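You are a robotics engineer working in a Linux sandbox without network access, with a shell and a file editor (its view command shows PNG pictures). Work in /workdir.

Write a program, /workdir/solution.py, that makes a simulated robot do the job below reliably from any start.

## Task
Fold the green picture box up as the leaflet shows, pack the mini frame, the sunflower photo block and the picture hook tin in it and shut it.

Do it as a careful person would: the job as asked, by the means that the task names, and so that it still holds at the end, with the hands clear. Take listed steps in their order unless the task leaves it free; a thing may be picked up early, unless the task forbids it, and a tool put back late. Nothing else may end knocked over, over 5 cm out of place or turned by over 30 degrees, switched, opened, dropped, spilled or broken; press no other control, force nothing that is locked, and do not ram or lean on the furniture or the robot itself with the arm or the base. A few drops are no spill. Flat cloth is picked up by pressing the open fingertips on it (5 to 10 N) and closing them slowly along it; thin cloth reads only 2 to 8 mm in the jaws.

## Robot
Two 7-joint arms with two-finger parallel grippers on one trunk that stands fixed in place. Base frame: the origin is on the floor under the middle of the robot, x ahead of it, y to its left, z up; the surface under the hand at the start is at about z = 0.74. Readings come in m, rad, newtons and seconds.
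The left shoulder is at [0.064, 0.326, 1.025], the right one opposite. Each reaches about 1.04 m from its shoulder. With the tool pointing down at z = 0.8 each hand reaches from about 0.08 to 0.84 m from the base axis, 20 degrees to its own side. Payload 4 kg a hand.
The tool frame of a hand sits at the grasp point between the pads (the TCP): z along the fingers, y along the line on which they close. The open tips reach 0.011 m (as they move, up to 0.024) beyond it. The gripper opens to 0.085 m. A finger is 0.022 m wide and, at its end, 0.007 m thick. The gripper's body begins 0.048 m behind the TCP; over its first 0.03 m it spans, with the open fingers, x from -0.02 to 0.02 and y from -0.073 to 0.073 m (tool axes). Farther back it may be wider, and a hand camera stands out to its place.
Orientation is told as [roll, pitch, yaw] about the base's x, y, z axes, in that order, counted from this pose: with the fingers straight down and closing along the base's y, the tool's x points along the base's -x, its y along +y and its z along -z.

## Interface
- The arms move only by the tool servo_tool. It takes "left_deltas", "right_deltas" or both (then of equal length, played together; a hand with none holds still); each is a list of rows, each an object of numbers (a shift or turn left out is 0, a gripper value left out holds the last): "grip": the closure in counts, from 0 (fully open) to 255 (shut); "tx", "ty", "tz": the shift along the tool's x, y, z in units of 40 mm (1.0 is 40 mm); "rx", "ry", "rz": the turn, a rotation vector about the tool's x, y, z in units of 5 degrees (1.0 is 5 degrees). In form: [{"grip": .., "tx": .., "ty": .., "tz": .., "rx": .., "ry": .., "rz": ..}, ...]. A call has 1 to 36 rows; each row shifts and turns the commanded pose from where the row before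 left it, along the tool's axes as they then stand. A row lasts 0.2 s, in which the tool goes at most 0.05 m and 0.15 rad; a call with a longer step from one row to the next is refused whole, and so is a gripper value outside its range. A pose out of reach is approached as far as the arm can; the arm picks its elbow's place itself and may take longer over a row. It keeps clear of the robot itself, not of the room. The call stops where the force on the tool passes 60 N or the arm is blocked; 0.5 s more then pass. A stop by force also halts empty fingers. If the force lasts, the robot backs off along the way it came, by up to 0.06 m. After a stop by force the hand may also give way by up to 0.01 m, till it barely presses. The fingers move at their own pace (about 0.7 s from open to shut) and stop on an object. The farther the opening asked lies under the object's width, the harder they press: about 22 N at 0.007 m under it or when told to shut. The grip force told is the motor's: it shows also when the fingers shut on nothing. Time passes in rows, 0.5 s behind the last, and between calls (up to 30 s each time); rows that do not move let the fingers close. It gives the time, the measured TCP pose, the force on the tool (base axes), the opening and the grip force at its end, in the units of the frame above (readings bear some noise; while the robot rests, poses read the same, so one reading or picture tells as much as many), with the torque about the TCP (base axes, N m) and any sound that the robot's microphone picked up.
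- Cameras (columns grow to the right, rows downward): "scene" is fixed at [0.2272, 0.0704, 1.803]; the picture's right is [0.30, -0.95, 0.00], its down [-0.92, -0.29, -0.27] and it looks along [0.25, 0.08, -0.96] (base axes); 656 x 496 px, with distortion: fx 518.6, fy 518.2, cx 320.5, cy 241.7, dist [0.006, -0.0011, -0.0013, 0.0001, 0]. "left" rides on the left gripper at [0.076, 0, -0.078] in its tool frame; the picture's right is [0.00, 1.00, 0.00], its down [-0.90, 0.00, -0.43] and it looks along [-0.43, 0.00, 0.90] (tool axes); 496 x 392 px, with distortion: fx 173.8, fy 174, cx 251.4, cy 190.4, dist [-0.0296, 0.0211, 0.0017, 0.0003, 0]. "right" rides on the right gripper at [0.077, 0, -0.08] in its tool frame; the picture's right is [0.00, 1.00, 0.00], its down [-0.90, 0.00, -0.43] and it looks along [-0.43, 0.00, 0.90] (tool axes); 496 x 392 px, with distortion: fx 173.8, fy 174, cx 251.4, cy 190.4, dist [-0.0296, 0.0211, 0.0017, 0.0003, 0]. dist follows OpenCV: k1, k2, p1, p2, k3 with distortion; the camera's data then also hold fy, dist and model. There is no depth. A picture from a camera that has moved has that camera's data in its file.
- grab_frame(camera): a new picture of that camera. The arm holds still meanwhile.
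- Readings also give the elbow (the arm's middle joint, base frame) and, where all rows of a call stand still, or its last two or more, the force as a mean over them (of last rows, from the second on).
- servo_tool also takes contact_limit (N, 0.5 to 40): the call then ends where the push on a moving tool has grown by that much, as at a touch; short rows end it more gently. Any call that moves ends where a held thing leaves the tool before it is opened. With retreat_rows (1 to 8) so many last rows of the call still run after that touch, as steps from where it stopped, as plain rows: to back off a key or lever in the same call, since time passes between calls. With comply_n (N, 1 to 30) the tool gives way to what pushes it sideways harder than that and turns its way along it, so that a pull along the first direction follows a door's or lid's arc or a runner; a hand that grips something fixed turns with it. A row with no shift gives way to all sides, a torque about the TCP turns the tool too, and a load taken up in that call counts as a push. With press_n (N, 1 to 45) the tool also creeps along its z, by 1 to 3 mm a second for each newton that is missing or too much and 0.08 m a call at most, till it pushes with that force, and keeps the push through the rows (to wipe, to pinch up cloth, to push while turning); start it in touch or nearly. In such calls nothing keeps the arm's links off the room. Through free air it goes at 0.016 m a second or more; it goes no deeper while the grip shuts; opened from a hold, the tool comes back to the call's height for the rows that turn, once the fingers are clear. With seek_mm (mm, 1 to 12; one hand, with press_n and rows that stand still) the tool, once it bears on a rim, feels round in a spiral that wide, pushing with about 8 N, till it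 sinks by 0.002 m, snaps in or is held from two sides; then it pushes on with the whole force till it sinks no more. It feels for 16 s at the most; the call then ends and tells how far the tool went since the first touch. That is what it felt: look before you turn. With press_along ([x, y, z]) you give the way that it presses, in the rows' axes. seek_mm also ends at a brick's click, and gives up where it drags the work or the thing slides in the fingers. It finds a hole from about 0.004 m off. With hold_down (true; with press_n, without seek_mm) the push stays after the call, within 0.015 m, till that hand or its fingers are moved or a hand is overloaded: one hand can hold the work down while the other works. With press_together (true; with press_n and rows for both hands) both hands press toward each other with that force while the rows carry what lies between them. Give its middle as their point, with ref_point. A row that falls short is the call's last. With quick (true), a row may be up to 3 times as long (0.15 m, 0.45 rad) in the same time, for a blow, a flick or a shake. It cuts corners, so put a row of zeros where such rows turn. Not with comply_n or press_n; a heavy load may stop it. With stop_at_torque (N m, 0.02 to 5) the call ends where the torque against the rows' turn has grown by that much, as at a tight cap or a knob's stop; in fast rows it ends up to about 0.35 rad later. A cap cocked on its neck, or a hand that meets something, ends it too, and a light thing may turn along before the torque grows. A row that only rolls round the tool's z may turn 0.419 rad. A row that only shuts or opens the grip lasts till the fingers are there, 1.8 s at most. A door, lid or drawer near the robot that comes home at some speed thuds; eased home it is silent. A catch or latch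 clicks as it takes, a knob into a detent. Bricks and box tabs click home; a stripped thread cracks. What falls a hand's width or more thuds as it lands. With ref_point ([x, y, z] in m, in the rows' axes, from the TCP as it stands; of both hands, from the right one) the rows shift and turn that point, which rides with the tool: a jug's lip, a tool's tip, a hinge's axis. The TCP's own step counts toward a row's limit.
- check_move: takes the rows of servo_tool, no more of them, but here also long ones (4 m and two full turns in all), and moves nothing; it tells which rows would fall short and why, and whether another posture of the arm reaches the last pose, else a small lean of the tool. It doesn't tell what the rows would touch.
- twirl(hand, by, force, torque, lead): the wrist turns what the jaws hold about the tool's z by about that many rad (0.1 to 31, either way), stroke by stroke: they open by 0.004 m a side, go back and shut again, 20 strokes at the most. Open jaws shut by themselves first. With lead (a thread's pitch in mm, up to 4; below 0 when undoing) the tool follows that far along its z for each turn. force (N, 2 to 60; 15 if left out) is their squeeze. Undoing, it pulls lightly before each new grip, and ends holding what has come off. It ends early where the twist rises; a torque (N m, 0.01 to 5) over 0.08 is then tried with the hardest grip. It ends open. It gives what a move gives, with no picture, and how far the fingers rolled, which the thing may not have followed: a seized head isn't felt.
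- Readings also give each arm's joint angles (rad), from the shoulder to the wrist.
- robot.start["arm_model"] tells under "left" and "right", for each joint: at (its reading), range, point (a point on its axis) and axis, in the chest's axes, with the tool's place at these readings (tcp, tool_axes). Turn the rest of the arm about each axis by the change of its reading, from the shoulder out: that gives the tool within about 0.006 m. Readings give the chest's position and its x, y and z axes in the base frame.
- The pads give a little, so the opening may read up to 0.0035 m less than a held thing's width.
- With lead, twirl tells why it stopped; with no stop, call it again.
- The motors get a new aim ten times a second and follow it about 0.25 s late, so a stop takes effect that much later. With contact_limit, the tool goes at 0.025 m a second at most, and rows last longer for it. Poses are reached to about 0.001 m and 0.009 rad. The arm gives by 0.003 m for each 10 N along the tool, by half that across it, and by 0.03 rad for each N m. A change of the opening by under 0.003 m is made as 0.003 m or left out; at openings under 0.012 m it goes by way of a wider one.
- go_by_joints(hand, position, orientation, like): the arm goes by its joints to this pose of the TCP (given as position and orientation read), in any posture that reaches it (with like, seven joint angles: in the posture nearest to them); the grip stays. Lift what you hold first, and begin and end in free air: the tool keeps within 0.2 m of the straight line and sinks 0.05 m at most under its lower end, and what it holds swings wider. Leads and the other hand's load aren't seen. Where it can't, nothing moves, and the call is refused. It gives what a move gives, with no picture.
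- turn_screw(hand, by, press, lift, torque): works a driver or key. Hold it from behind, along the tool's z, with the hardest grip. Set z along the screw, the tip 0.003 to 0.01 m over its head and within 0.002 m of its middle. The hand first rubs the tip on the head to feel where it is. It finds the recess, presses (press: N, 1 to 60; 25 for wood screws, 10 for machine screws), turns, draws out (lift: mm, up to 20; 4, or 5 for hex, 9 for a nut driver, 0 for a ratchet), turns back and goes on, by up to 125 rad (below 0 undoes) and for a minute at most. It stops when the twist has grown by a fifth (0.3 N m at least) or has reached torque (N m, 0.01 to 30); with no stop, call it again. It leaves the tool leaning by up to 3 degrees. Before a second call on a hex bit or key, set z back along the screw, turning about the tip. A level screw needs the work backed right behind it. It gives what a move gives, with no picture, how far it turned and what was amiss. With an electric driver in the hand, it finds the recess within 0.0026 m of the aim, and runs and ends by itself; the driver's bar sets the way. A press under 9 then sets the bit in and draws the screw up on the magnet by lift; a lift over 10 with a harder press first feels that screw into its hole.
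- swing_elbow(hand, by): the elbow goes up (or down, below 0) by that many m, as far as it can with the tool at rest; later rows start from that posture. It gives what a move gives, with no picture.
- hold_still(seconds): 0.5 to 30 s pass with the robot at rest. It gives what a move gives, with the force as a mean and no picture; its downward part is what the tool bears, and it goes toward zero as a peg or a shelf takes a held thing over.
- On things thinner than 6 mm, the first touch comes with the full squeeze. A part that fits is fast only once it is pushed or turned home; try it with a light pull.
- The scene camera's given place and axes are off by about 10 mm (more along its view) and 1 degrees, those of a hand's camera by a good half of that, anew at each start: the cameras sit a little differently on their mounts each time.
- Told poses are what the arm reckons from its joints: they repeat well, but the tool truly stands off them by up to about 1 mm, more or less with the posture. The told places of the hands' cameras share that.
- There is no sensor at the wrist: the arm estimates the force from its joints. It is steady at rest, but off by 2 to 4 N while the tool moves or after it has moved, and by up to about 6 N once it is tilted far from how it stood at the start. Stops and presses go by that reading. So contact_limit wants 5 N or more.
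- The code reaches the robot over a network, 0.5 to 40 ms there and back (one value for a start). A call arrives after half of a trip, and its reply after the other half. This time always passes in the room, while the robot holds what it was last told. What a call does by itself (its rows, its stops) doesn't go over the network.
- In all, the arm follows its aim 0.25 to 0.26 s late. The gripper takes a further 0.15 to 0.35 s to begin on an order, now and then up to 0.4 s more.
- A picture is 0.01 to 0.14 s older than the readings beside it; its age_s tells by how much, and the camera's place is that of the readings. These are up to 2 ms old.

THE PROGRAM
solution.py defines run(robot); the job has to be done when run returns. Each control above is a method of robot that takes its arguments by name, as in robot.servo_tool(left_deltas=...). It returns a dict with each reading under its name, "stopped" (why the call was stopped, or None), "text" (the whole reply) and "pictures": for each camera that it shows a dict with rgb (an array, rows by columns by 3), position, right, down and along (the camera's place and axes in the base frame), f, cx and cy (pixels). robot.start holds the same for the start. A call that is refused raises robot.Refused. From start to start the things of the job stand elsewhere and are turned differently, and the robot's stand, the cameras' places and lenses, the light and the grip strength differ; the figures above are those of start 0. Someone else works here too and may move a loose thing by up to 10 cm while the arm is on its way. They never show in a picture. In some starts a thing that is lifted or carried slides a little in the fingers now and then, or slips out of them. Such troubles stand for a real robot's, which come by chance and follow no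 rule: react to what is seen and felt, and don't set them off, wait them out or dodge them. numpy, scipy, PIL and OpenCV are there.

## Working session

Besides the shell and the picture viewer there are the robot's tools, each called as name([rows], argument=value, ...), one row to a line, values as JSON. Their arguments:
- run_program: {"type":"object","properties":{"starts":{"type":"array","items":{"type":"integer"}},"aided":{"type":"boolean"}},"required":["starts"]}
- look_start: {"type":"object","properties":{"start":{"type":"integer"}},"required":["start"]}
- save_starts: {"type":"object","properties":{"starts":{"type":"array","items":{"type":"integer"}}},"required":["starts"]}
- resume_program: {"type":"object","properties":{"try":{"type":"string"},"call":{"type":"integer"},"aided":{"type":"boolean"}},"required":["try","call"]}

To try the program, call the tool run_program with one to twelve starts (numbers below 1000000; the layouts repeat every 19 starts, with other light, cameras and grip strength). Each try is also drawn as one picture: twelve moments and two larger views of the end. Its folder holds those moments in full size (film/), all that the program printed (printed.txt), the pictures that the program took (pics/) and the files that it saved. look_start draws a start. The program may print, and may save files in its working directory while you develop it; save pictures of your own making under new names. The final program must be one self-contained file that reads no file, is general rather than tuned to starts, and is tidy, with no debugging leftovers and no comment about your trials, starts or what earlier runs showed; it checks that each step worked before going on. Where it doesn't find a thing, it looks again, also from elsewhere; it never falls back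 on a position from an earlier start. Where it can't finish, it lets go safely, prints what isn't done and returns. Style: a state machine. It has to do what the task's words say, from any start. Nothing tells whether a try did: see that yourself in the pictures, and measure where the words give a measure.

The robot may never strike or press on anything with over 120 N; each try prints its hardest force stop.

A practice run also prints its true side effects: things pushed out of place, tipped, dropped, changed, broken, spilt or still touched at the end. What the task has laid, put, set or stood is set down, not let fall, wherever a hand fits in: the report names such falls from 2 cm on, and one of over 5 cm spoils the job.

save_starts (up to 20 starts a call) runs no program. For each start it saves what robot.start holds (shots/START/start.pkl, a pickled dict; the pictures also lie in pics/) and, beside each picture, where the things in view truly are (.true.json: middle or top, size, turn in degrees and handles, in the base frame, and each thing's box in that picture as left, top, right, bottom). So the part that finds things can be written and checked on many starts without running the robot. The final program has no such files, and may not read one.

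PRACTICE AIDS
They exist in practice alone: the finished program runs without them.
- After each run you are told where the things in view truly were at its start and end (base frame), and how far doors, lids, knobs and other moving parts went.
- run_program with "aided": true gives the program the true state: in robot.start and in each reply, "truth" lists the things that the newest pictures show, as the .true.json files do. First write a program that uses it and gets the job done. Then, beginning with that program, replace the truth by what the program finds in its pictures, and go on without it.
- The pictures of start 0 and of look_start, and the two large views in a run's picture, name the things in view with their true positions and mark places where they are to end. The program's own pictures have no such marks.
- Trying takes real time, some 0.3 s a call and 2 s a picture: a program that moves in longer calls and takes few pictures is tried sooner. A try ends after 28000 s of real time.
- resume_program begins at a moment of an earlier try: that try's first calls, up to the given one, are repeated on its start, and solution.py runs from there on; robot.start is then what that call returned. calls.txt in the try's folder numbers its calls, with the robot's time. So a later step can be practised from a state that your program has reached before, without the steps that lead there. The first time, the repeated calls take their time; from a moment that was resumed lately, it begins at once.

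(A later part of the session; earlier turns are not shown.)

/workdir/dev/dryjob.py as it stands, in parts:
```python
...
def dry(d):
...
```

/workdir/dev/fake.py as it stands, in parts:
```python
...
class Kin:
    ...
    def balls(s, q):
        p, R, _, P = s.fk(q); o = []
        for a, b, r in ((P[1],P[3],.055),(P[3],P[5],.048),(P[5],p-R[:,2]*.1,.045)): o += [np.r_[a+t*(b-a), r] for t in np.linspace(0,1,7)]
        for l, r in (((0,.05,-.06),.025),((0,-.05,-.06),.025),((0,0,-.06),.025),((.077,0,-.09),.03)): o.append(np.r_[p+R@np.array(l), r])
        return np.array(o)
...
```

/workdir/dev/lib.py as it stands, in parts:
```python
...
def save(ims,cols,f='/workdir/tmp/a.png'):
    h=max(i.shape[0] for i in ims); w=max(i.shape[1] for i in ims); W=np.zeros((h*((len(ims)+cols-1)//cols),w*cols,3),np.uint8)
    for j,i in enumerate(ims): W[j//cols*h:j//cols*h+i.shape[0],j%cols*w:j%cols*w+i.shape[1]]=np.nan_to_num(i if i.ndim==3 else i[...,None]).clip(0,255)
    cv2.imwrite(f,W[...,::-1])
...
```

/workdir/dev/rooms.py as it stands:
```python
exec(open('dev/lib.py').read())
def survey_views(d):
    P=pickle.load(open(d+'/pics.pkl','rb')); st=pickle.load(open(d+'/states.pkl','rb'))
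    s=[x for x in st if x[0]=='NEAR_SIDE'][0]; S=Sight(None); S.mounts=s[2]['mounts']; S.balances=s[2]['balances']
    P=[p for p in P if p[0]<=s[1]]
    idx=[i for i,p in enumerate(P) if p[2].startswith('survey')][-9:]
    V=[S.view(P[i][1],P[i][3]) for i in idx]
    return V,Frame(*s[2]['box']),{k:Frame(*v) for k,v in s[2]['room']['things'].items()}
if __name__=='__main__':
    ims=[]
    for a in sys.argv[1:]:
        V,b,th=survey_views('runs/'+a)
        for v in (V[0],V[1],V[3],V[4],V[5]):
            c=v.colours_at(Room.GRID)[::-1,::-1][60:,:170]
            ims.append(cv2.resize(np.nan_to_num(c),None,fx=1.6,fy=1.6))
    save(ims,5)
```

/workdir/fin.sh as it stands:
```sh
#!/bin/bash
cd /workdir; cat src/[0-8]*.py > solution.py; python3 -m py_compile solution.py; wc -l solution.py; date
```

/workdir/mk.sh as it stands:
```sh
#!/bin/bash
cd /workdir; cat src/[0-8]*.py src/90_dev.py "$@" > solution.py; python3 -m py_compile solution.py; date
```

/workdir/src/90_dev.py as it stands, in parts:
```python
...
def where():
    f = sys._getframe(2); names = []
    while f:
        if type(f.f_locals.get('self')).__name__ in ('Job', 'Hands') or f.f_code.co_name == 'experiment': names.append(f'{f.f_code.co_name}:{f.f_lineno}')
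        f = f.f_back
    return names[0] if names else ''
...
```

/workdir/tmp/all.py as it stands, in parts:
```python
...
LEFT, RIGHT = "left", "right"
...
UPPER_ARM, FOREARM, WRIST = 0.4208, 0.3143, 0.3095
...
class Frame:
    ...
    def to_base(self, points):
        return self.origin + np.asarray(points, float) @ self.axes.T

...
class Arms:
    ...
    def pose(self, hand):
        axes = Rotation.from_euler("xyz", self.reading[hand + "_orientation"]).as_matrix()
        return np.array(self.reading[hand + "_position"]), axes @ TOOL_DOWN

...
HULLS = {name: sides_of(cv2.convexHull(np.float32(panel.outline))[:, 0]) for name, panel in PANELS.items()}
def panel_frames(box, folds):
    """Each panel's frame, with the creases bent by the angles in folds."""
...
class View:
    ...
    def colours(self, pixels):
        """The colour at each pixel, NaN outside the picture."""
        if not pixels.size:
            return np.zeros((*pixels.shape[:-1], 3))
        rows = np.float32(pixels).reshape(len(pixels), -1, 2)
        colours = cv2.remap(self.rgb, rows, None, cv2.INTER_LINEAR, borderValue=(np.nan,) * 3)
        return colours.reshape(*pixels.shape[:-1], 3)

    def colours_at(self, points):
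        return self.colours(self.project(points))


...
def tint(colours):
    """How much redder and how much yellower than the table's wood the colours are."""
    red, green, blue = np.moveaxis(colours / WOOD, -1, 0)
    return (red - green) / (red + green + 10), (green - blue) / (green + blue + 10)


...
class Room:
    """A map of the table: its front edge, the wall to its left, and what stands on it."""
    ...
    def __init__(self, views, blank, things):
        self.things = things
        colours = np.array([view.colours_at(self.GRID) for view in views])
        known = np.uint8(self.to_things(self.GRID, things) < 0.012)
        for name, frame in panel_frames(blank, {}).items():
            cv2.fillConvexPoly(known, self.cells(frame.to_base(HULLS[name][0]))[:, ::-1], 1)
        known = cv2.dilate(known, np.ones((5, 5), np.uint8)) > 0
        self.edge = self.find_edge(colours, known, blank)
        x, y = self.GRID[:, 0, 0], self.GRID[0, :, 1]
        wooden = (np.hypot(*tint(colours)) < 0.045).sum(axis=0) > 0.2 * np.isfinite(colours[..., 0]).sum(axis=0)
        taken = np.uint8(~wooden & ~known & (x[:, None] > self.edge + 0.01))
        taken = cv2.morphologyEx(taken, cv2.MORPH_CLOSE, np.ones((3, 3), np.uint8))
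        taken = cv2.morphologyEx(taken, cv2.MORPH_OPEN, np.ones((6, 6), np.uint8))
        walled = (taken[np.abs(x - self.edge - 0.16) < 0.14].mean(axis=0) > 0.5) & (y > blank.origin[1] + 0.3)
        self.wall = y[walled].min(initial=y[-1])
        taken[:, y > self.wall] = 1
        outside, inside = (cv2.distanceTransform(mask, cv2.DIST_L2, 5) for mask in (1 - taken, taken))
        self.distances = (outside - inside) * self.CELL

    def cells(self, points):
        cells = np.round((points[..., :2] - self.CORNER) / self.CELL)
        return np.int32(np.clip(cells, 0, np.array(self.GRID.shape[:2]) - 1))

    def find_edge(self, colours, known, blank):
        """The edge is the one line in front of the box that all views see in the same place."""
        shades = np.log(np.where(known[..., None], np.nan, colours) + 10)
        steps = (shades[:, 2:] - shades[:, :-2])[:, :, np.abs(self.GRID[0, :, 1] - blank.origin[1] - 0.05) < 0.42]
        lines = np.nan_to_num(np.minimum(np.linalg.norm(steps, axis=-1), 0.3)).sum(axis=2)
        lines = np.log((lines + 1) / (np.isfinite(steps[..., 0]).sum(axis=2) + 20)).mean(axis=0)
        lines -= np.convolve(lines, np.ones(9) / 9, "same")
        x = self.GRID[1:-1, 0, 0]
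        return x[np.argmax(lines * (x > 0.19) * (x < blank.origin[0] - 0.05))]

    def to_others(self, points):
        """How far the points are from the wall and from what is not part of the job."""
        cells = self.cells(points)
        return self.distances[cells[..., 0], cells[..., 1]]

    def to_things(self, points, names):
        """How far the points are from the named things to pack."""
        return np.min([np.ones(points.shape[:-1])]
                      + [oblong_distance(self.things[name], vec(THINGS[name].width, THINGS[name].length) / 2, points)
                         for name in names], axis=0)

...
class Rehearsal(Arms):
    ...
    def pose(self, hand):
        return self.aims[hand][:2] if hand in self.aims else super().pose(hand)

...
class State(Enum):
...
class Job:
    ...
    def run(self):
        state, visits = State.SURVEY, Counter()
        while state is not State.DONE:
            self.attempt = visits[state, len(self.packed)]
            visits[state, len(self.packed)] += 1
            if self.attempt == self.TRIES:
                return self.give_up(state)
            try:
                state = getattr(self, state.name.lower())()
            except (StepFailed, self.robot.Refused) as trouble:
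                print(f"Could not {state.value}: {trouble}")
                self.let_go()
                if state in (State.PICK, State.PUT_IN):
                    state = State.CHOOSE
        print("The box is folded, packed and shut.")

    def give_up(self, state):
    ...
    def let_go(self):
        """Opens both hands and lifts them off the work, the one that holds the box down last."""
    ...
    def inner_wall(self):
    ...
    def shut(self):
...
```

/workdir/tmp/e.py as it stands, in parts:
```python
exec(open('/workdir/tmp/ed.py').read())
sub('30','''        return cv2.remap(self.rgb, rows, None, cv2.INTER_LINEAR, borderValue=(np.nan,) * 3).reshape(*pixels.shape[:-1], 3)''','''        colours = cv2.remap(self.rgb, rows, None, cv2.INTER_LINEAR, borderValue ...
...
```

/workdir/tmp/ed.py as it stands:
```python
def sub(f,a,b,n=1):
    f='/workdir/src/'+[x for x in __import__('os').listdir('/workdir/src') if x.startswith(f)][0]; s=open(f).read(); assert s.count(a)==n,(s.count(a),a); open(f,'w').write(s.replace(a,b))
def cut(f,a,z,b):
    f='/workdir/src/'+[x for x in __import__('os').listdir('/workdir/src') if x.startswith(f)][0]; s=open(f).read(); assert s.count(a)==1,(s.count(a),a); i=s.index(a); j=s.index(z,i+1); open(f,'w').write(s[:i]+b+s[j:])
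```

View /workdir/tmp/a.png

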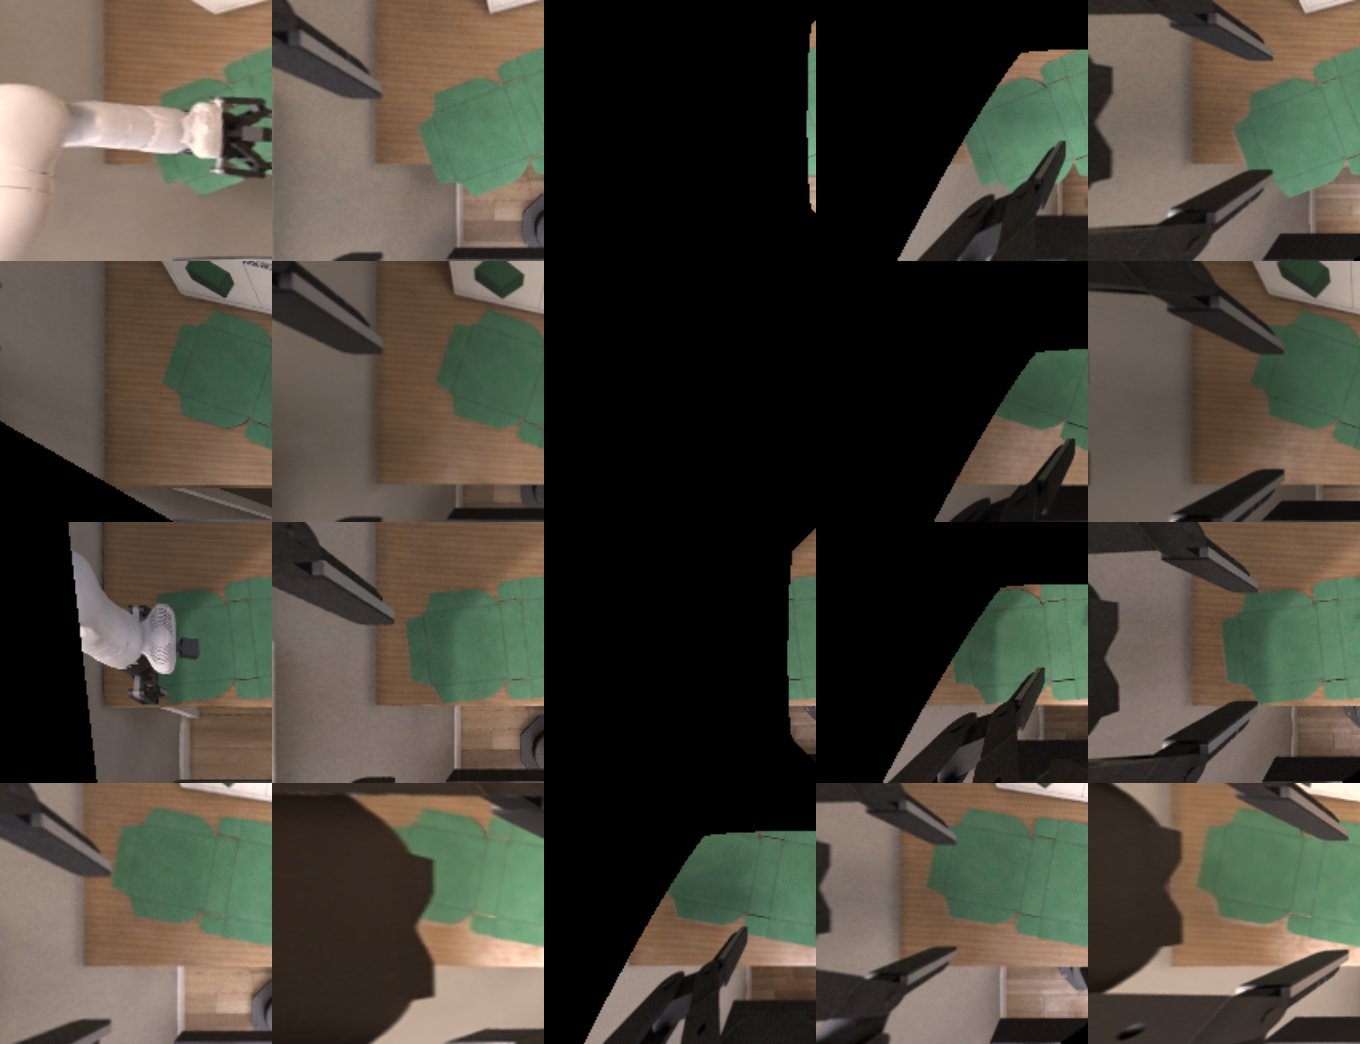

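```bash
cd /workdir && cat > tmp/wall.py <<'E'
import sys; sys.argv=sys.argv[:1]
src=open('dev/rooms.py').read().split("if __name__")[0]; exec(src)
for d in sorted(glob.glob('runs/05[4-8]*')+glob.glob('runs/06*')):
    try: V,b,th=survey_views(d)
    except Exception as e: continue
    r=Room(V,b,th); colours=np.array([v.colours_at(Room.GRID) for v in V])
    x, y = Room.GRID[:, 0, 0], Room.GRID[0, :, 1]
    known = np.uint8(r.to_things(r.GRID, th) < 0.012)
    for name, frame in panel_frames(b, {}).items():
        cv2.fillConvexPoly(known, r.cells(frame.to_base(HULLS[name][0]))[:, ::-1], 1)
    known = cv2.dilate(known, np.ones((5, 5), np.uint8)) > 0
    bare=np.where(known[...,None],np.nan,colours)
    warmth=sum(tint(bare[:,np.abs(x-r.edge-0.2)<0.18]))
    steps=np.nansum(np.clip(warmth[...,:-4]-warmth[...,4:],-0.05,0.05),axis=(0,1))*(y[2:-2]>b.origin[1]+0.3)
    i=steps.argmax(); far=np.abs(np.arange(len(steps))-i)>6
    print(d[5:],int(d.split('start')[1])%19,f'{r.wall:.3f} new {y[2:-2][i]:.3f} score {steps[i]:.1f} next {steps[far].max():.1f}')
E
python3 tmp/wall.py
```

```text
054_start0 0 0.896 new 0.680 score 15.0 next 2.2
054_start12 12 0.696 new 0.684 score 15.5 next 1.2
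054_start14 14 0.648 new 0.640 score 21.9 next 1.7
054_start4 4 0.748 new 0.736 score 18.5 next 0.8
054_start5 5 0.696 new 0.696 score 15.4 next 1.6
054_start9 9 0.696 new 0.688 score 21.5 next 1.3
056_start13 13 0.644 new 0.632 score 16.3 next 2.6
056_start15 15 0.644 new 0.636 score 13.7 next 1.8
056_start17 17 0.644 new 0.632 score 19.8 next 2.7
056_start2 2 0.644 new 0.644 score 18.6 next 1.3
056_start3 3 0.592 new 0.588 score 16.2 next 2.3
056_start4 4 0.752 new 0.736 score 18.7 next 0.6
056_start5 5 0.696 new 0.692 score 15.6 next 0.8
056_start9 9 0.696 new 0.688 score 21.6 next 1.4
057_start20 1 0.644 new 0.640 score 20.0 next 1.4
057_start21 2 0.608 new 0.632 score 18.5 next 1.6
057_start24 5 0.696 new 0.692 score 12.7 next 1.3
057_start26 7 0.696 new 0.688 score 13.8 next 2.4
057_start27 8 0.700 new 0.688 score 15.5 next 2.0
057_start28 9 0.700 new 0.684 score 16.8 next 0.8
057_start30 11 0.644 new 0.632 score 19.7 next 1.6
058_start19 0 0.696 new 0.684 score 13.6 next 0.4
058_start21 2 0.604 new 0.632 score 18.0 next 1.9
058_start25 6 0.596 new 0.588 score 21.6 next 2.2
058_start29 10 0.596 new 0.584 score 20.6 next 0.3
058_start31 12 0.696 new 0.684 score 14.5 next 1.3
058_start33 14 0.896 new 0.628 score 13.4 next 1.9
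058_start35 16 0.692 new 0.688 score 18.0 next 4.2
058_start37 18 0.896 new 0.632 score 14.4 next 2.6
060_start108 13 0.896 new 0.628 score 11.3 next 1.1
```

```bash
cd /workdir && grep -c "leant\|hardest press" runs/05[3-8]*/trace.txt | grep -v ":0"; grep -h ">>" runs/05[6-8]*/trace.txt | cut -c1-70 | sed 's/[0-9.]\+/N/g' | sort | uniq -c | sort -rn | head -20
python3 - <<'E'
exec(open('/workdir/tmp/ed.py').read())
sub('35','''        self.edge = self.find_edge(colours, known, blank)
        x, y = self.GRID[:, 0, 0], self.GRID[0, :, 1]
''','''        around = np.where(known[..., None], np.nan, colours)
        self.edge = self.find_edge(around, blank)
        self.wall = self.find_wall(around, blank)
        x, y = self.GRID[:, 0, 0], self.GRID[0, :, 1]
''')
sub('35','''        walled = (taken[np.abs(x - self.edge - 0.16) < 0.14].mean(axis=0) > 0.5) & (y > blank.origin[1] + 0.3)
        self.wall = y[walled].min(initial=y[-1])
''','')
sub('35','''    def find_edge(self, colours, known, blank):''','''    def find_edge(self, colours, blank):''')
sub('35','''np.log(np.where(known[..., None], np.nan, colours) + 10)''','''np.log(colours + 10)''')
sub('35','''    def to_others(self, points):''','''    def find_wall(self, colours, blank):
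        """The wall begins at the line to the left of the box where the wood's warm colour ends."""
        warmth = sum(tint(colours[:, np.abs(self.GRID[:, 0, 0] - self.edge - 0.2) < 0.18]))
        lines = np.nansum(np.clip(warmth[..., :-4] - warmth[..., 4:], -0.08, 0.08), axis=(0, 1))
        y = self.GRID[0, 4:, 1]
        return y[np.argmax(lines * (y > blank.origin[1] + 0.3))]

    def to_others(self, points):''')
E
cat > tmp/wall2.py <<'E'
import sys
src=open('dev/rooms.py').read().split("if __name__")[0]; exec(src)
ims=[]
for d in sorted(glob.glob('runs/05[6-8]*')+glob.glob('runs/06*'),key=lambda d:int(d.split('start')[1])%19):
    try: V,b,th=survey_views(d)
    except Exception as e: continue
    r=Room(V,b,th); print(int(d.split('start')[1])%19,f'{r.edge:.3f} {r.wall:.3f}',end=' | ')
    c=np.nan_to_num(np.nanmedian([v.colours_at(Room.GRID) for v in V[:3]],axis=0)); c[r.distances<=0]=c[r.distances<=0]*.4+(0,0,150)
    c=np.ascontiguousarray(cv2.resize(c[::-1,::-1],None,fx=.72,fy=.72)); cv2.putText(c,d[9:],(2,150),0,.5,(255,255,0)); ims.append(c)
save(ims,5)
E
python3 tmp/wall2.py 2>&1 | grep -v -i "warn\|return"
```

```text
     89    >> left hand out of reach, approached as far as the arm can: row N 
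     54    >> stopped in row N (right hand): the held thing left the tool; the
     28    >> stopped in row N (left hand): the held thing left the tool; the 
     23    >> heard: click, click  
      1    >> stopped in row N (right hand): the held thing left the tool; th
      1    >> stopped in row N (right hand): the force on the tool changed by 
      1    >> stopped in row N (right hand): the arm was blocked; the commande
  c=np.nan_to_num(np.nanmedian([v.colours_at(Room.GRID) for v in V[:3]],axis=0)); c[r.distances<=0]=c[r.distances<=0]*.4+(0,0,150)
0 0.352 0.696 | 1 0.348 0.648 | 2 0.300 0.640 | 2 0.300 0.640 | 2 0.300 0.648 | 3 0.400 0.596 | 4 0.348 0.748 | 5 0.448 0.700 | 5 0.448 0.700 | 6 0.400 0.596 | 7 0.348 0.696 | 8 0.348 0.696 | 9 0.252 0.692 | 9 0.252 0.696 | 10 0.300 0.592 | 11 0.400 0.640 | 12 0.400 0.692 | 13 0.400 0.644 | 13 0.400 0.640 | 14 0.252 0.640 | 15 0.352 0.644 | 16 0.348 0.696 | 17 0.352 0.640 | 18 0.352 0.640 | 
```

View /workdir/tmp/a.png

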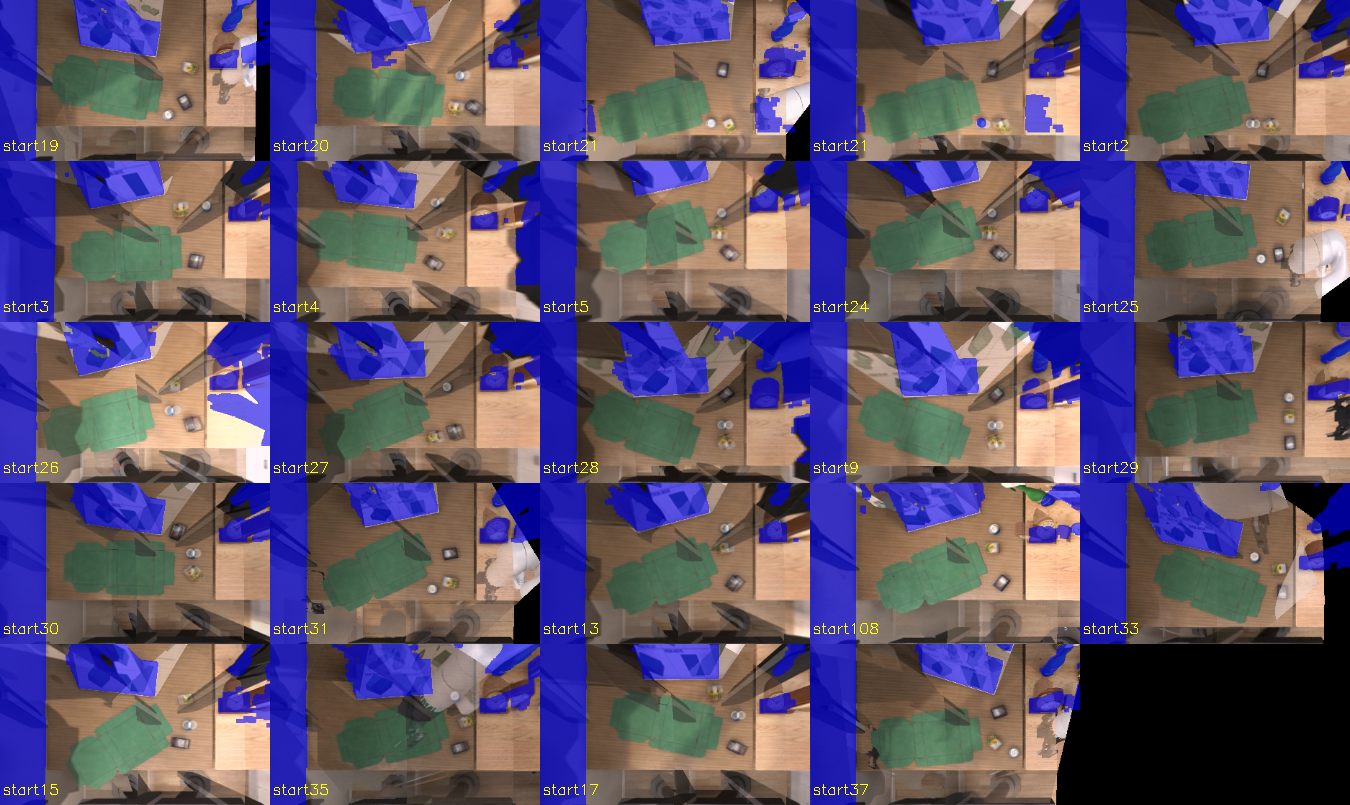

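```bash
cd /workdir && grep -B4 -A6 "arm was blocked" runs/05[6-8]*/trace.txt | cut -c1-220 | head -30; cat dev/res.py; cat tmp/tries.py
python3 - <<'E'
exec(open('/workdir/tmp/ed.py').read())
sub('60','''                self.let_go()
                if state in (State.PICK, State.PUT_IN):
                    state = State.CHOOSE
        print("The box is folded, packed and shut.")
''','''                state = self.recover(state, str(trouble))
        print("The box is folded, packed and shut.")

    def recover(self, state, trouble):
        """Lets go and names the state to go on with. A blocked left arm needs more room at the wall."""
        position, axes = self.arms.pose(LEFT)
        self.let_go()
        if state is State.SHUT and re.search(r"left hand.*blocked", trouble):
            self.room.wall = min(self.room.wall - 0.02, (position - WRIST * axes[:, 2])[1] + 0.05)
            return State.PLACE_BOX
        return State.CHOOSE if state in (State.PICK, State.PUT_IN) else state
''')
E
```

```text
runs/056_start5/trace.txt-19 59s hold:867  |r 45.5,-34.2,18.1 F-1,2,-1 g85.3
runs/056_start5/trace.txt-20 61s hold:868  |r 43.1,-33.4,7.5 F-5,-2,-18 g86.3
runs/056_start5/trace.txt-21 62s hold:868  |r 42.1,-32.3,7.2 F-6,0,-20 g86.8
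runs/056_start5/trace.txt-22 64s hold:868  |r 41.3,-32.4,8.1 F-2,1,-0 g85.5
runs/056_start5/trace.txt:   >> stopped in row 3 (right hand): the arm was blocked; the commanded pose is now the measured one  [0.255, 1.388, -0.874, 0.735, 0.525, 0.838, 0.796]
runs/056_start5/trace.txt:!! stopped in row 3 (right hand): the arm was blocked; the commanded pose is now the measured one
runs/056_start5/trace.txt-23 64s let_go:1349  |l -57.4,209.0,199.1 F-0,1,-0 g85.3
runs/056_start5/trace.txt-   >> stopped in row 1 (right hand): the held thing left the tool; the commanded pose is now the measured one  [0.257, 1.388, -0.876, 0.728, 0.524, 0.841, 0.798]
runs/056_start5/trace.txt-24 66s let_go:1349  |l -57.5,209.5,200.1 F-1,-1,0 g85.3
runs/056_start5/trace.txt-25 67s let_go:1350  |l -58.2,209.5,299.7 F1,-0,-1 g85.3
runs/056_start5/trace.txt-26 68s let_go:1349  |r 41.8,-32.9,8.9 F-2,1,0 g85.5
runs/056_start5/trace.txt-27 70s let_go:1350 box=0.647,0.175,0.742,17,0  |r 42.0,-32.8,118.0 F-0,0,1 g85.3
# res.py RUN STATE [k] : writes tmp/resume.py with the job's state before that state's k-th entry
import sys,glob,pickle,base64,zlib
d=glob.glob(f'runs/{sys.argv[1]}')[0]; S=[s for s in pickle.load(open(d+'/states.pkl','rb')) if s[0]==sys.argv[2]][int((sys.argv[3:] or [0])[0])]
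r=S[2]['room']; r['distances']=r['distances'].clip(-.02,.1).round(3).astype('float16')
open('tmp/resume.py','w').write(f'\nRESUME = {base64.b64encode(zlib.compress(pickle.dumps(S)))!r}\n'); print(d,'call',S[1])
Job.TRIES=3
```

```bash
cd /workdir && python3 dev/res.py 060_start108 SHUT && ./mk.sh tmp/resume.py
```

```text
runs/060_start108 call 299
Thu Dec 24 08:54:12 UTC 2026
```

resume_program(try="060_start108", call=299, aided=true)

```text
start 108: the program ran to its end; ended at 776 s after 44 calls; force stops 0; side effects: none; picture: runs/061_start108/film.png
truly, at the start (base frame, m): green picture box middle [0.561, 0.14, 0.741], turned 21.0 degrees; mini frame middle [0.492, -0.173, 0.748], turned -128.0 degrees; green picture box inside top [0.56, 0.141, 0.743], turned 21.0 degrees; sunflower photo block middle [0.681, -0.121, 0.748], turned -176.0 degrees; picture hook tin middle [0.785, -0.135, 0.748], turned -40.0 degrees; green picture box left side middle [0.446, 0.096, 0.741], turned to 0.0 degrees (shut 90.0, open 0.0); green picture box back wall middle [0.515, 0.26, 0.741], turned to -0.0 degrees (shut 90.0, open 0.0); green picture box left back ear middle [0.401, 0.215, 0.741], turned to 0.0 degrees (shut 90.0, open 0.0); green picture box front wall middle [0.606, 0.02, 0.741], turned to -0.0 degrees (shut 90.0, open 0.0); green picture box right side middle [0.676, 0.183, 0.741], turned to 0.0 degrees (shut 90.0, open 0.0); green picture box left front ear middle [0.491, -0.023, 0.741], turned to -0.0 degrees (shut 90.0, open 0.0); green picture box wall top middle [0.617, -0.008, 0.741], turned to -0.0 degrees (shut 90.0, open 0.0); green picture box right back ear middle [0.631, 0.302, 0.741], turned to 0.0 degrees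 (shut 90.0, open 0.0); green picture box inner wall middle [0.627, -0.036, 0.741], turned to -0.0 degrees (shut 90.0, open 0.0); green picture box right front ear middle [0.721, 0.064, 0.741], turned to -0.0 degrees (shut 90.0, open 0.0); green picture box lid middle [0.472, 0.375, 0.741], turned to 0.0 degrees (shut 90.0, open 0.0)
truly, at the end (base frame, m): green picture box middle [0.545, 0.105, 0.741], turned -12.0 degrees; green picture box wall top middle [0.525, 0.008, 0.795], turned to 89.6 degrees (shut 90.0, open 0.0); green picture box lid middle [0.547, 0.111, 0.793], turned to 92.6 degrees (shut 90.0, open 0.0); green picture box front wall middle [0.524, 0.005, 0.768], turned to 89.5 degrees (shut 90.0, open 0.0); green picture box inner wall middle [0.526, 0.012, 0.768], turned to 89.7 degrees (shut 90.0, open 0.0); green picture box lid flap middle [0.527, 0.016, 0.769], turned to 87.2 degrees (shut 90.0, open 0.0); green picture box back wall middle [0.566, 0.205, 0.768], turned to 88.4 degrees (shut 90.0, open 0.0); green picture box right front ear middle [0.591, -0.006, 0.768], turned to 89.6 degrees (shut 90.0, open 0.0); green picture box right lid wing middle [0.635, 0.089, 0.772], turned to 91.9 degrees (shut 90.0, open 0.0); green picture box left side middle [0.451, 0.124, 0.768], turned to 89.4 degrees (shut 90.0, open 0.0); green picture box right side middle [0.64, 0.085, 0.768], turned to 89.4 degrees (shut 90.0, open 0.0); green picture box leaflet middle [0.92, 0.175, 0.873], turned -75.0 degrees; mantel clock middle [0.75, -0.395, 0.809], turned -90.0 degrees
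truly, parts that move: green picture box left side turns from 90 (shut) to 0 (open) degrees: 0 at the start, 0 to 145.5 on the way, 89.4 at the end; green picture box back wall turns from 90 (shut) to 0 (open) degrees: -0 at the start, -0.5 to 88.5 on the way, 88.4 at the end; green picture box left back ear turns from 90 (shut) to 0 (open) degrees: 0 at the start, -25.7 to 161.3 on the way, 89.5 at the end; green picture box front wall turns from 90 (shut) to 0 (open) degrees: -0 at the start, -0 to 93.2 on the way, 89.5 at the end; green picture box right side turns from 90 (shut) to 0 (open) degrees: 0 at the start, 0 to 144.7 on the way, 89.4 at the end; green picture box left front ear turns from 90 (shut) to 0 (open) degrees: -0 at the start, -25.8 to 145.9 on the way, 89.6 at the end; green picture box wall top turns from 90 (shut) to 0 (open) degrees: -0 at the start, -0 to 93.8 on the way, 89.6 at the end; green picture box right back ear turns from 90 (shut) to 0 (open) degrees: 0 at the start, -23.2 to 153.4 on the way, 89.5 at the end
Could not shut the lid: stopped in row 15 (left hand): the arm was blocked (forearm on something outside); the commanded pose is now the measured one
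The box is folded, packed and shut.
final Ns=89 Fs=89 NF=90 FF=90 NB=90 FB=90 fw=90 wt=90 iw=90 bw=88 lid=93 Nw=93 Fw=92 fl=87
```

```bash
cd /workdir && timeout 570 python3 dev/dryjob.py 053 2>&1 | grep -v "folded, packed" | cut -c1-260; ./fin.sh; python3 -m pyflakes solution.py 2>&1 | head; awk 'length>120' solution.py | wc -l
```

```text
053_start1 0.35 0.64 (0.507,0.149,-6) (0.507,0.134,-15) 617s roll_front<inner_wall.r.arms=-0.007
053_start2 0.30 0.65 (0.461,0.179,14) (0.497,0.179,5) (0.497,0.149,20) 638s roll_front<inner_wall.r.arms=-0.006 shut_lid<shut.l.wall=-0.001
053_start3 0.40 0.59 (0.533,0.105,3) (0.521,0.120,-0) (0.545,0.075,-9) 626s roll_front<inner_wall.r.arms=-0.006
053_start4 0.35 0.75 (0.597,0.295,-7) (0.501,0.280,-13) (0.501,0.265,-4) (0.501,0.235,-13) 640s roll_front<inner_wall.r.arms=-0.009
053_start5 0.45 0.70 (0.647,0.175,17) (0.587,0.190,-13) (0.563,0.190,8) (0.587,0.175,8) 639s roll_front<inner_wall.r.arms=-0.008 bend_wing-1<wing-1.l.j6=0.065
053_start6 0.40 0.59 (0.627,0.140,10) (0.579,0.155,-8) (0.519,0.125,-2) (0.531,0.065,-2) 639s roll_front<inner_wall.r.arms=-0.007
1710 solution.py
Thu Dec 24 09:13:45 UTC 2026
python3.13: No module named pyflakes
0
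```

```bash
cd /workdir && nproc && cat > tmp/d2.py <<'E'
import sys
exec(open('dev/dryjob.py').read().split("if __name__")[0])
exec(open('dev/rooms.py').read().split("if __name__")[0].split('\n',1)[1])
def calibrated(d):
    V,b,th=survey_views(d); return None,b,V,None
for d in sys.argv[1:]:
    f=dry('runs/'+d)
    R=[r for r in f.rec if r['hand']=='left']
    w=[f.wall-(r['balls'][:,1]+r['balls'][:,3]).max() for r in R]; r=R[int(np.argmin(w))]; i=(r['balls'][:,1]+r['balls'][:,3]).argmax()
    print('   nearest',round(min(w),3),r['where'],i,r['balls'][i],r['q'],flush=True)
E
export OMP_NUM_THREADS=1 OPENBLAS_NUM_THREADS=1; time python3 tmp/d2.py 056_start2 058_start21 | grep -v "folded, packed"
```

```text
2
056_start2 0.30 0.65 (0.461,0.179,14) (0.497,0.179,5) (0.497,0.149,20) 637s roll_front<inner_wall.r.arms=-0.006 shut_lid<shut.l.wall=-0.001
   nearest -0.001 shut_lid<shut 6 [0.26 0.59 1.29 0.06] [-0.91  0.9  -0.38  2.13 -0.94  0.64  1.19]
058_start21 0.30 0.64 (0.461,0.180,14) (0.497,0.180,5) (0.497,0.165,2) (0.497,0.120,8) 640s roll_front<inner_wall.r.arms=-0.006
   nearest 0.026 release<inner_wall 6 [0.32 0.56 1.26 0.06] [-0.69  0.99 -0.89  1.94  0.41  0.48  1.21]
real	0m14.851s
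user	0m14.135s
sys	0m0.683s
```

```bash
cd /workdir && cat > tmp/clear.py <<'E'
import sys
exec(open('dev/rooms.py').read().split("if __name__")[0]); sys.path.insert(0,'dev'); from fake import Kin
WALLS={0:.7,1:.65,2:.65,3:.6,4:.75,5:.7,6:.6,7:.7,8:.7,9:.7,10:.6,11:.65,12:.7,13:.65,14:.65,15:.65,16:.7,17:.65,18:.65}
for d in sorted(sum((glob.glob(f'runs/{a}*') for a in sys.argv[1:]),[]),key=lambda d:int(d.split('start')[1])%19):
    n=int(d.split('start')[1])%19; st=pickle.load(open(f'shots/{n}/start.pkl','rb')); K=Kin(st['arm_model']['left'],np.array(st['chest position']))
    L=pickle.load(open(d+'/log.pkl','rb')); B=np.array([K.balls(np.array(l[1]['left_joint angles'])) for l in L]); w=WALLS[n]-B[...,1]-B[...,3]
    e,wr=w[:,6].argmin(),w[:,13].argmin()
    print(d[5:],n,f'elbow {w[e,6]:.3f} {L[e][4]} {B[e,6,:3]} wrist {w[wr,13]:.3f} {L[wr][4]} {B[wr,13,:3]}')
E
python3 tmp/clear.py 056 057 058 060 061
```

```text
058_start19 0 elbow 0.067 shut_lid:1156 [0.33 0.58 1.23] wrist 0.058 shut_lid:1152 [0.46 0.59 0.99]
057_start20 1 elbow 0.033 shut_lid:1153 [0.35 0.56 1.22] wrist 0.063 shut_lid:1149 [0.48 0.54 0.99]
056_start2 2 elbow 0.042 roll_front:959 [0.34 0.55 1.25] wrist 0.119 take_wing:1051 [0.38 0.48 1.15]
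057_start21 2 elbow 0.032 hold:882 [0.33 0.56 1.25] wrist 0.152 take_wing:1068 [0.35 0.45 1.15]
058_start21 2 elbow 0.020 shut_lid:1152 [0.29 0.57 1.28] wrist 0.100 shut_lid:1154 [0.38 0.5  0.99]
056_start3 3 elbow 0.066 shut_lid:1135 [0.42 0.48 1.18] wrist 0.054 shut_lid:1133 [0.64 0.5  0.99]
056_start4 4 elbow 0.143 shut_lid:1135 [0.37 0.55 1.21] wrist 0.048 shut_lid:1131 [0.54 0.65 0.99]
056_start5 5 elbow 0.118 roll_front:964 [0.39 0.53 1.19] wrist 0.147 take_wing:1051 [0.41 0.5  1.15]
057_start24 5 elbow 0.085 shut_lid:1153 [0.36 0.56 1.21] wrist 0.062 shut_lid:1151 [0.52 0.59 0.99]
058_start25 6 elbow 0.043 roll_front:981 [0.39 0.5  1.22] wrist 0.116 take_wing:1071 [0.41 0.44 1.15]
057_start26 7 elbow 0.097 roll_front:975 [0.33 0.55 1.26] wrist 0.059 shut_lid:1151 [0.61 0.59 0.99]
057_start27 8 elbow 0.057 release:889 [0.31 0.59 1.24] wrist 0.054 shut_lid:1149 [0.55 0.6  0.99]
056_start9 9 elbow 0.112 fold_front:942 [0.34 0.53 1.27] wrist 0.140 take_wing:1051 [0.37 0.51 1.15]
057_start28 9 elbow 0.119 fold_ear:941 [0.34 0.53 1.27] wrist 0.103 shut_lid:1149 [0.48 0.55 0.99]
057_start29 10 elbow 0.160 survey:1441 [0.25 0.38 1.4 ] wrist 0.171 park:1407 [0.38 0.38 1.38]
058_start29 10 elbow 0.043 fold_ear:943 [0.37 0.5  1.26] wrist 0.058 shut_lid:1154 [0.56 0.49 0.99]
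057_start30 11 elbow 0.083 shut_lid:1153 [0.4  0.51 1.18] wrist 0.060 shut_lid:1149 [0.62 0.54 0.99]
058_start31 12 elbow 0.098 roll_front:981 [0.37 0.55 1.21] wrist 0.054 shut_lid:1154 [0.59 0.6  0.99]
056_start13 13 elbow 0.076 shut_lid:1135 [0.4  0.52 1.19] wrist 0.057 shut_lid:1133 [0.6  0.55 0.99]
060_start108 13 elbow -0.061 shut_lid:1166 [0.28 0.66 1.18] wrist 0.026 let_go:1387 [0.54 0.58 1.02]
061_start108 13 elbow 0.069 shut_lid:1173 [0.35 0.53 1.25] wrist 0.033 stand_by:910 [0.54 0.57 1.12]
058_start33 14 elbow 0.091 release:891 [0.33 0.5  1.3 ] wrist 0.105 shut_lid:1152 [0.51 0.5  0.99]
056_start15 15 elbow 0.038 fold_front:942 [0.33 0.56 1.26] wrist 0.059 shut_lid:1133 [0.5  0.54 0.99]
058_start35 16 elbow 0.093 shut_lid:1156 [0.36 0.55 1.22] wrist 0.093 shut_lid:1152 [0.5  0.56 0.99]
056_start17 17 elbow 0.076 shut_lid:1135 [0.39 0.52 1.2 ] wrist 0.061 shut_lid:1133 [0.58 0.54 0.99]
058_start37 18 elbow 0.028 shut_lid:1156 [0.35 0.57 1.21] wrist 0.021 shut_lid:1152 [0.51 0.58 0.99]
```

```bash
cd /workdir && python3 - <<'E'
import pickle, numpy as np
np.set_printoptions(precision=3,suppress=True)
for d in ('058_start21','057_start20'):
    L=pickle.load(open(f'runs/{d}/log.pkl','rb')); last=np.zeros(3); o=[]
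    for l in L:
        e=np.array(l[1]['left_elbow'])
        if abs(e[1]-last[1])>0.02 or ('shut' in l[4] and np.abs(e-last).max()>.003): o.append(f"{l[4]} {e} q3={l[1]['left_joint angles'][2]:.2f}"); last=e
    print(d); print('\n'.join(o[-32:] if d[2]=='8' else o[-10:]))
E
sed -n 1145,1160p runs/058_start21/solution.py
```

```text
058_start21
stand_by:897 [0.247 0.37  1.4  ] q3=-0.29
take_wing:1064 [0.265 0.44  1.376] q3=-0.12
take_wing:1071 [0.141 0.399 1.432] q3=-0.39
take_wing:1071 [0.142 0.347 1.437] q3=-0.47
raise_back_wall:1080 [0.22  0.254 1.406] q3=-0.68
raise_back_wall:1082 [0.025 0.328 1.444] q3=-0.45
bend_wing:1086 [0.327 0.175 1.311] q3=0.09
bend_wing:1088 [0.176 0.246 1.42 ] q3=-0.12
squeeze_wing:1108 [0.159 0.329 1.434] q3=-0.36
squeeze_wing:1117 [0.122 0.39  1.437] q3=-0.81
check_lid:1549 [0.129 0.431 1.427] q3=-1.14
take_wing:1071 [0.331 0.367 1.345] q3=-0.55
take_wing:1072 [0.322 0.392 1.348] q3=-0.58
bend_wing:1086 [0.318 0.279 1.353] q3=-0.71
bend_wing:1088 [0.378 0.306 1.299] q3=-0.66
squeeze_wing:1108 [0.314 0.353 1.359] q3=-0.54
check_lid:1549 [0.123 0.391 1.436] q3=-0.82
bend_flap:1130 [0.338 0.209 1.316] q3=-0.20
bend_flap:1132 [0.257 0.284 1.394] q3=-0.38
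check_lid:1549 [0.114 0.341 1.442] q3=-0.10
shut_lid:1149 [0.074 0.34  1.445] q3=-0.11
shut_lid:1151 [0.114 0.343 1.442] q3=0.15
shut_lid:1152 [0.286 0.575 1.282] q3=-0.45
shut_lid:1154 [0.315 0.524 1.298] q3=-0.20
shut_lid:1155 [0.319 0.509 1.304] q3=-0.26
shut_lid:1156 [0.342 0.556 1.24 ] q3=-0.39
shut_lid:1157 [0.316 0.391 1.353] q3=-0.27
shut_lid:1159 [0.315 0.396 1.353] q3=-0.28
shut_lid:1160 [0.297 0.295 1.371] q3=0.01
shut_lid:1162 [0.29  0.244 1.366] q3=0.18
shut_lid:1164 [0.204 0.261 1.414] q3=0.33
shut:1677 [0.164 0.278 1.429] q3=0.36
057_start20
shut_lid:1151 [0.333 0.54  1.267] q3=-0.28
shut_lid:1152 [0.336 0.521 1.278] q3=-0.30
shut_lid:1153 [0.35  0.563 1.223] q3=-0.44
shut_lid:1154 [0.333 0.414 1.334] q3=-0.28
shut_lid:1156 [0.33  0.419 1.335] q3=-0.28
shut_lid:1157 [0.318 0.334 1.357] q3=-0.10
shut_lid:1158 [0.32  0.33  1.356] q3=-0.09
shut_lid:1159 [0.312 0.288 1.359] q3=0.02
shut_lid:1161 [0.233 0.296 1.407] q3=0.10
shut:1664 [0.193 0.303 1.423] q3=0.12

        def roll(*leans):
            arms.go(LEFT, *(push(0, 0.035 - (65 - lean) / 15000, lean) for lean in leans), turn=2)

        arms.travel(RIGHT, stop(-0.02, 0.03), 0.09)
        arms.go(RIGHT, stop(-0.0025, 0.03))
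        arms.travel(LEFT, push(0.25, 0.27, 0, 0.02), 0.3)
        arms.go(LEFT, *(push(*pose, 0.02) for pose in ((0.26, 0.12, 5), (0.215, 0.06, 17), (0.15, 0.03, 31), (0.08, 0.02, 48))),
                step=0.025)
        arms.raise_elbow(LEFT)
        arms.grip(LEFT, OPEN, push(0.075, 0.015, 48))
        arms.go(LEFT, push(0.03, 0.02, 60), push(0.015, 0.03, 68), push(0.006, 0.036, 68), push(0, 0.036, 66), step=0.006)
        roll(60, 50, 42, 35)
        arms.go(RIGHT, stop(-0.04, 0.03), stop(-0.04, 0.045, 8), stop(-0.015, 0.062, 8))
        arms.go(RIGHT, stop(0.016, 0.062, 8), step=0.005)
        roll(30, 25, 21)
```

```bash
cd /workdir && export OMP_NUM_THREADS=1 OPENBLAS_NUM_THREADS=1
cat > tmp/all.sh <<'E'
export OMP_NUM_THREADS=1 OPENBLAS_NUM_THREADS=1
python3 tmp/d2.py 058_start19 057_start20 056_start2 058_start21 056_start3 056_start4 057_start24 058_start25 057_start26 057_start27 > tmp/o1.txt &
python3 tmp/d2.py 057_start28 058_start29 057_start30 058_start31 060_start108 058_start33 056_start15 058_start35 056_start17 058_start37 > tmp/o2.txt; wait
cat tmp/o1.txt tmp/o2.txt | grep -v "folded, packed" | paste - - | sed 's/roll_front<inner_wall.r.//; s/\s\+/ /g; s/\] \[.*/]/'
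E
bash tmp/all.sh
```

```text
058_start19 0.35 0.70 (0.552,0.219,-10) (0.528,0.219,2) (0.528,0.174,8) 628s arms=-0.008 nearest 0.055 shut_lid<shut 13 [0.47 0.59 0.99 0.05]
057_start20 0.35 0.65 (0.508,0.148,-6) (0.472,0.163,0) (0.484,0.118,0) 630s arms=-0.007 nearest 0.059 shut_lid<shut 13 [0.48 0.54 0.99 0.05]
056_start2 0.30 0.65 (0.461,0.179,14) (0.497,0.179,5) (0.497,0.149,20) 637s arms=-0.006 shut_lid<shut.l.wall=-0.001 nearest -0.001 shut_lid<shut 6 [0.26 0.59 1.29 0.06]
058_start21 0.30 0.64 (0.461,0.180,14) (0.497,0.180,5) (0.497,0.165,2) (0.497,0.120,8) 640s arms=-0.006 nearest 0.026 release<inner_wall 6 [0.32 0.56 1.26 0.06]
056_start3 0.40 0.60 (0.534,0.105,3) (0.522,0.120,-0) (0.534,0.075,-3) 627s arms=-0.006 nearest 0.047 shut_lid<shut 6 [0.38 0.49 1.25 0.06]
056_start4 0.35 0.75 (0.597,0.295,-7) (0.501,0.280,-13) (0.501,0.265,-4) (0.501,0.235,-13) 641s arms=-0.009 nearest 0.053 shut_lid<shut 13 [0.6 0.65 0.99 0.05]
057_start24 0.45 0.70 (0.647,0.176,17) (0.587,0.191,-10) (0.575,0.206,11) (0.587,0.176,8) 640s arms=-0.008 bend_wing-1<wing-1.l.j6=0.041 nearest 0.058 shut_lid<shut 13 [0.53 0.59 0.99 0.05]
058_start25 0.40 0.60 (0.627,0.141,10) (0.579,0.156,-8) (0.519,0.126,-2) (0.543,0.081,-11) 639s arms=-0.007 nearest 0.039 hold<hold 6 [0.4 0.5 1.21 0.06]
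057_start26 0.35 0.70 (0.503,0.267,13) (0.491,0.237,1) (0.503,0.192,19) 635s arms=-0.007 press_tabs_home<inner_wall.l.j4=0.079 nearest 0.039 squeeze_wing1<wing1 13 [0.6 0.61 1.2 0.05]
057_start27 0.35 0.70 (0.521,0.241,22) (0.497,0.271,-8) (0.497,0.226,1) (0.497,0.181,13) 641s arms=-0.008 press_tabs_home<inner_wall.l.j4=0.089 nearest 0.05 hold<hold 6 [0.32 0.59 1.23 0.06]
057_start28 0.25 0.69 (0.443,0.236,-18) (0.431,0.161,-6) (0.479,0.131,3) 633s pry_side-1<side-1.l.j4=0.075 catch_edge<pry_side-1.l.j4=0.069 fold_ear-1<ears-1.l.j4=0.083 arms=-0.007 press_tabs_home<inner_wall.l.j4=0.000 press_tabs_home<inner_wall.l.err=-0.011 nearest 0.09 shut_lid<shut 13 [0.46 0.55 0.99 0.05]
058_start29 0.30 0.59 (0.545,0.138,11) (0.533,0.138,5) (0.497,0.123,-1) (0.497,0.078,-13) 640s arms=-0.006 nearest 0.03 hold<hold 6 [0.37 0.51 1.25 0.06]
057_start30 0.40 0.64 (0.577,0.145,-1) (0.565,0.145,-7) (0.529,0.160,2) (0.529,0.115,-1) 638s arms=-0.007 nearest 0.054 shut_lid<shut 13 [0.53 0.54 0.99 0.05]
058_start31 0.40 0.69 (0.598,0.225,26) (0.538,0.240,-16) (0.526,0.210,-1) (0.538,0.165,-1) 644s arms=-0.009 nearest 0.056 shut_lid<shut 13 [0.55 0.59 0.99 0.05]
060_start108 0.40 0.64 (0.561,0.139,21) (0.537,0.154,-0) (0.525,0.169,-0) (0.549,0.124,-12) 641s arms=-0.007 nearest 0.053 squeeze_wing-1<wing-1 13 [0.41 0.54 1.2 0.05]
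058_start33 0.25 0.64 (0.454,0.092,-18) (0.430,0.092,-12) 622s arms=-0.007 press_tabs_home<inner_wall.l.j4=0.095 bend_wing-1<wing-1.l.j7=0.034 nearest 0.064 stand_by<inner_wall 6 [0.31 0.52 1.3 0.06]
056_start15 0.35 0.64 (0.530,0.164,32) (0.506,0.209,2) (0.506,0.164,-1) (0.506,0.119,-4) 645s hold<hold.l.wall=0.025 arms=-0.007 release<inner_wall.l.wall=0.025 nearest 0.025 hold<hold 6 [0.33 0.56 1.24 0.06]
058_start35 0.35 0.70 (0.564,0.129,14) (0.540,0.144,2) 633s arms=-0.006 bend_wing-1<wing-1.l.j6=0.085 nearest 0.081 shut_lid<shut 13 [0.52 0.57 0.99 0.05]
056_start17 0.35 0.64 (0.591,0.112,-12) (0.567,0.112,-12) (0.507,0.127,-6) 633s arms=-0.007 nearest 0.044 shut_lid<shut 13 [0.55 0.55 0.99 0.05]
058_start37 0.35 0.64 (0.528,0.163,6) (0.516,0.163,3) (0.516,0.118,6) 633s arms=-0.007 nearest 0.046 shut_lid<shut 6 [0.33 0.54 1.27 0.06]
```

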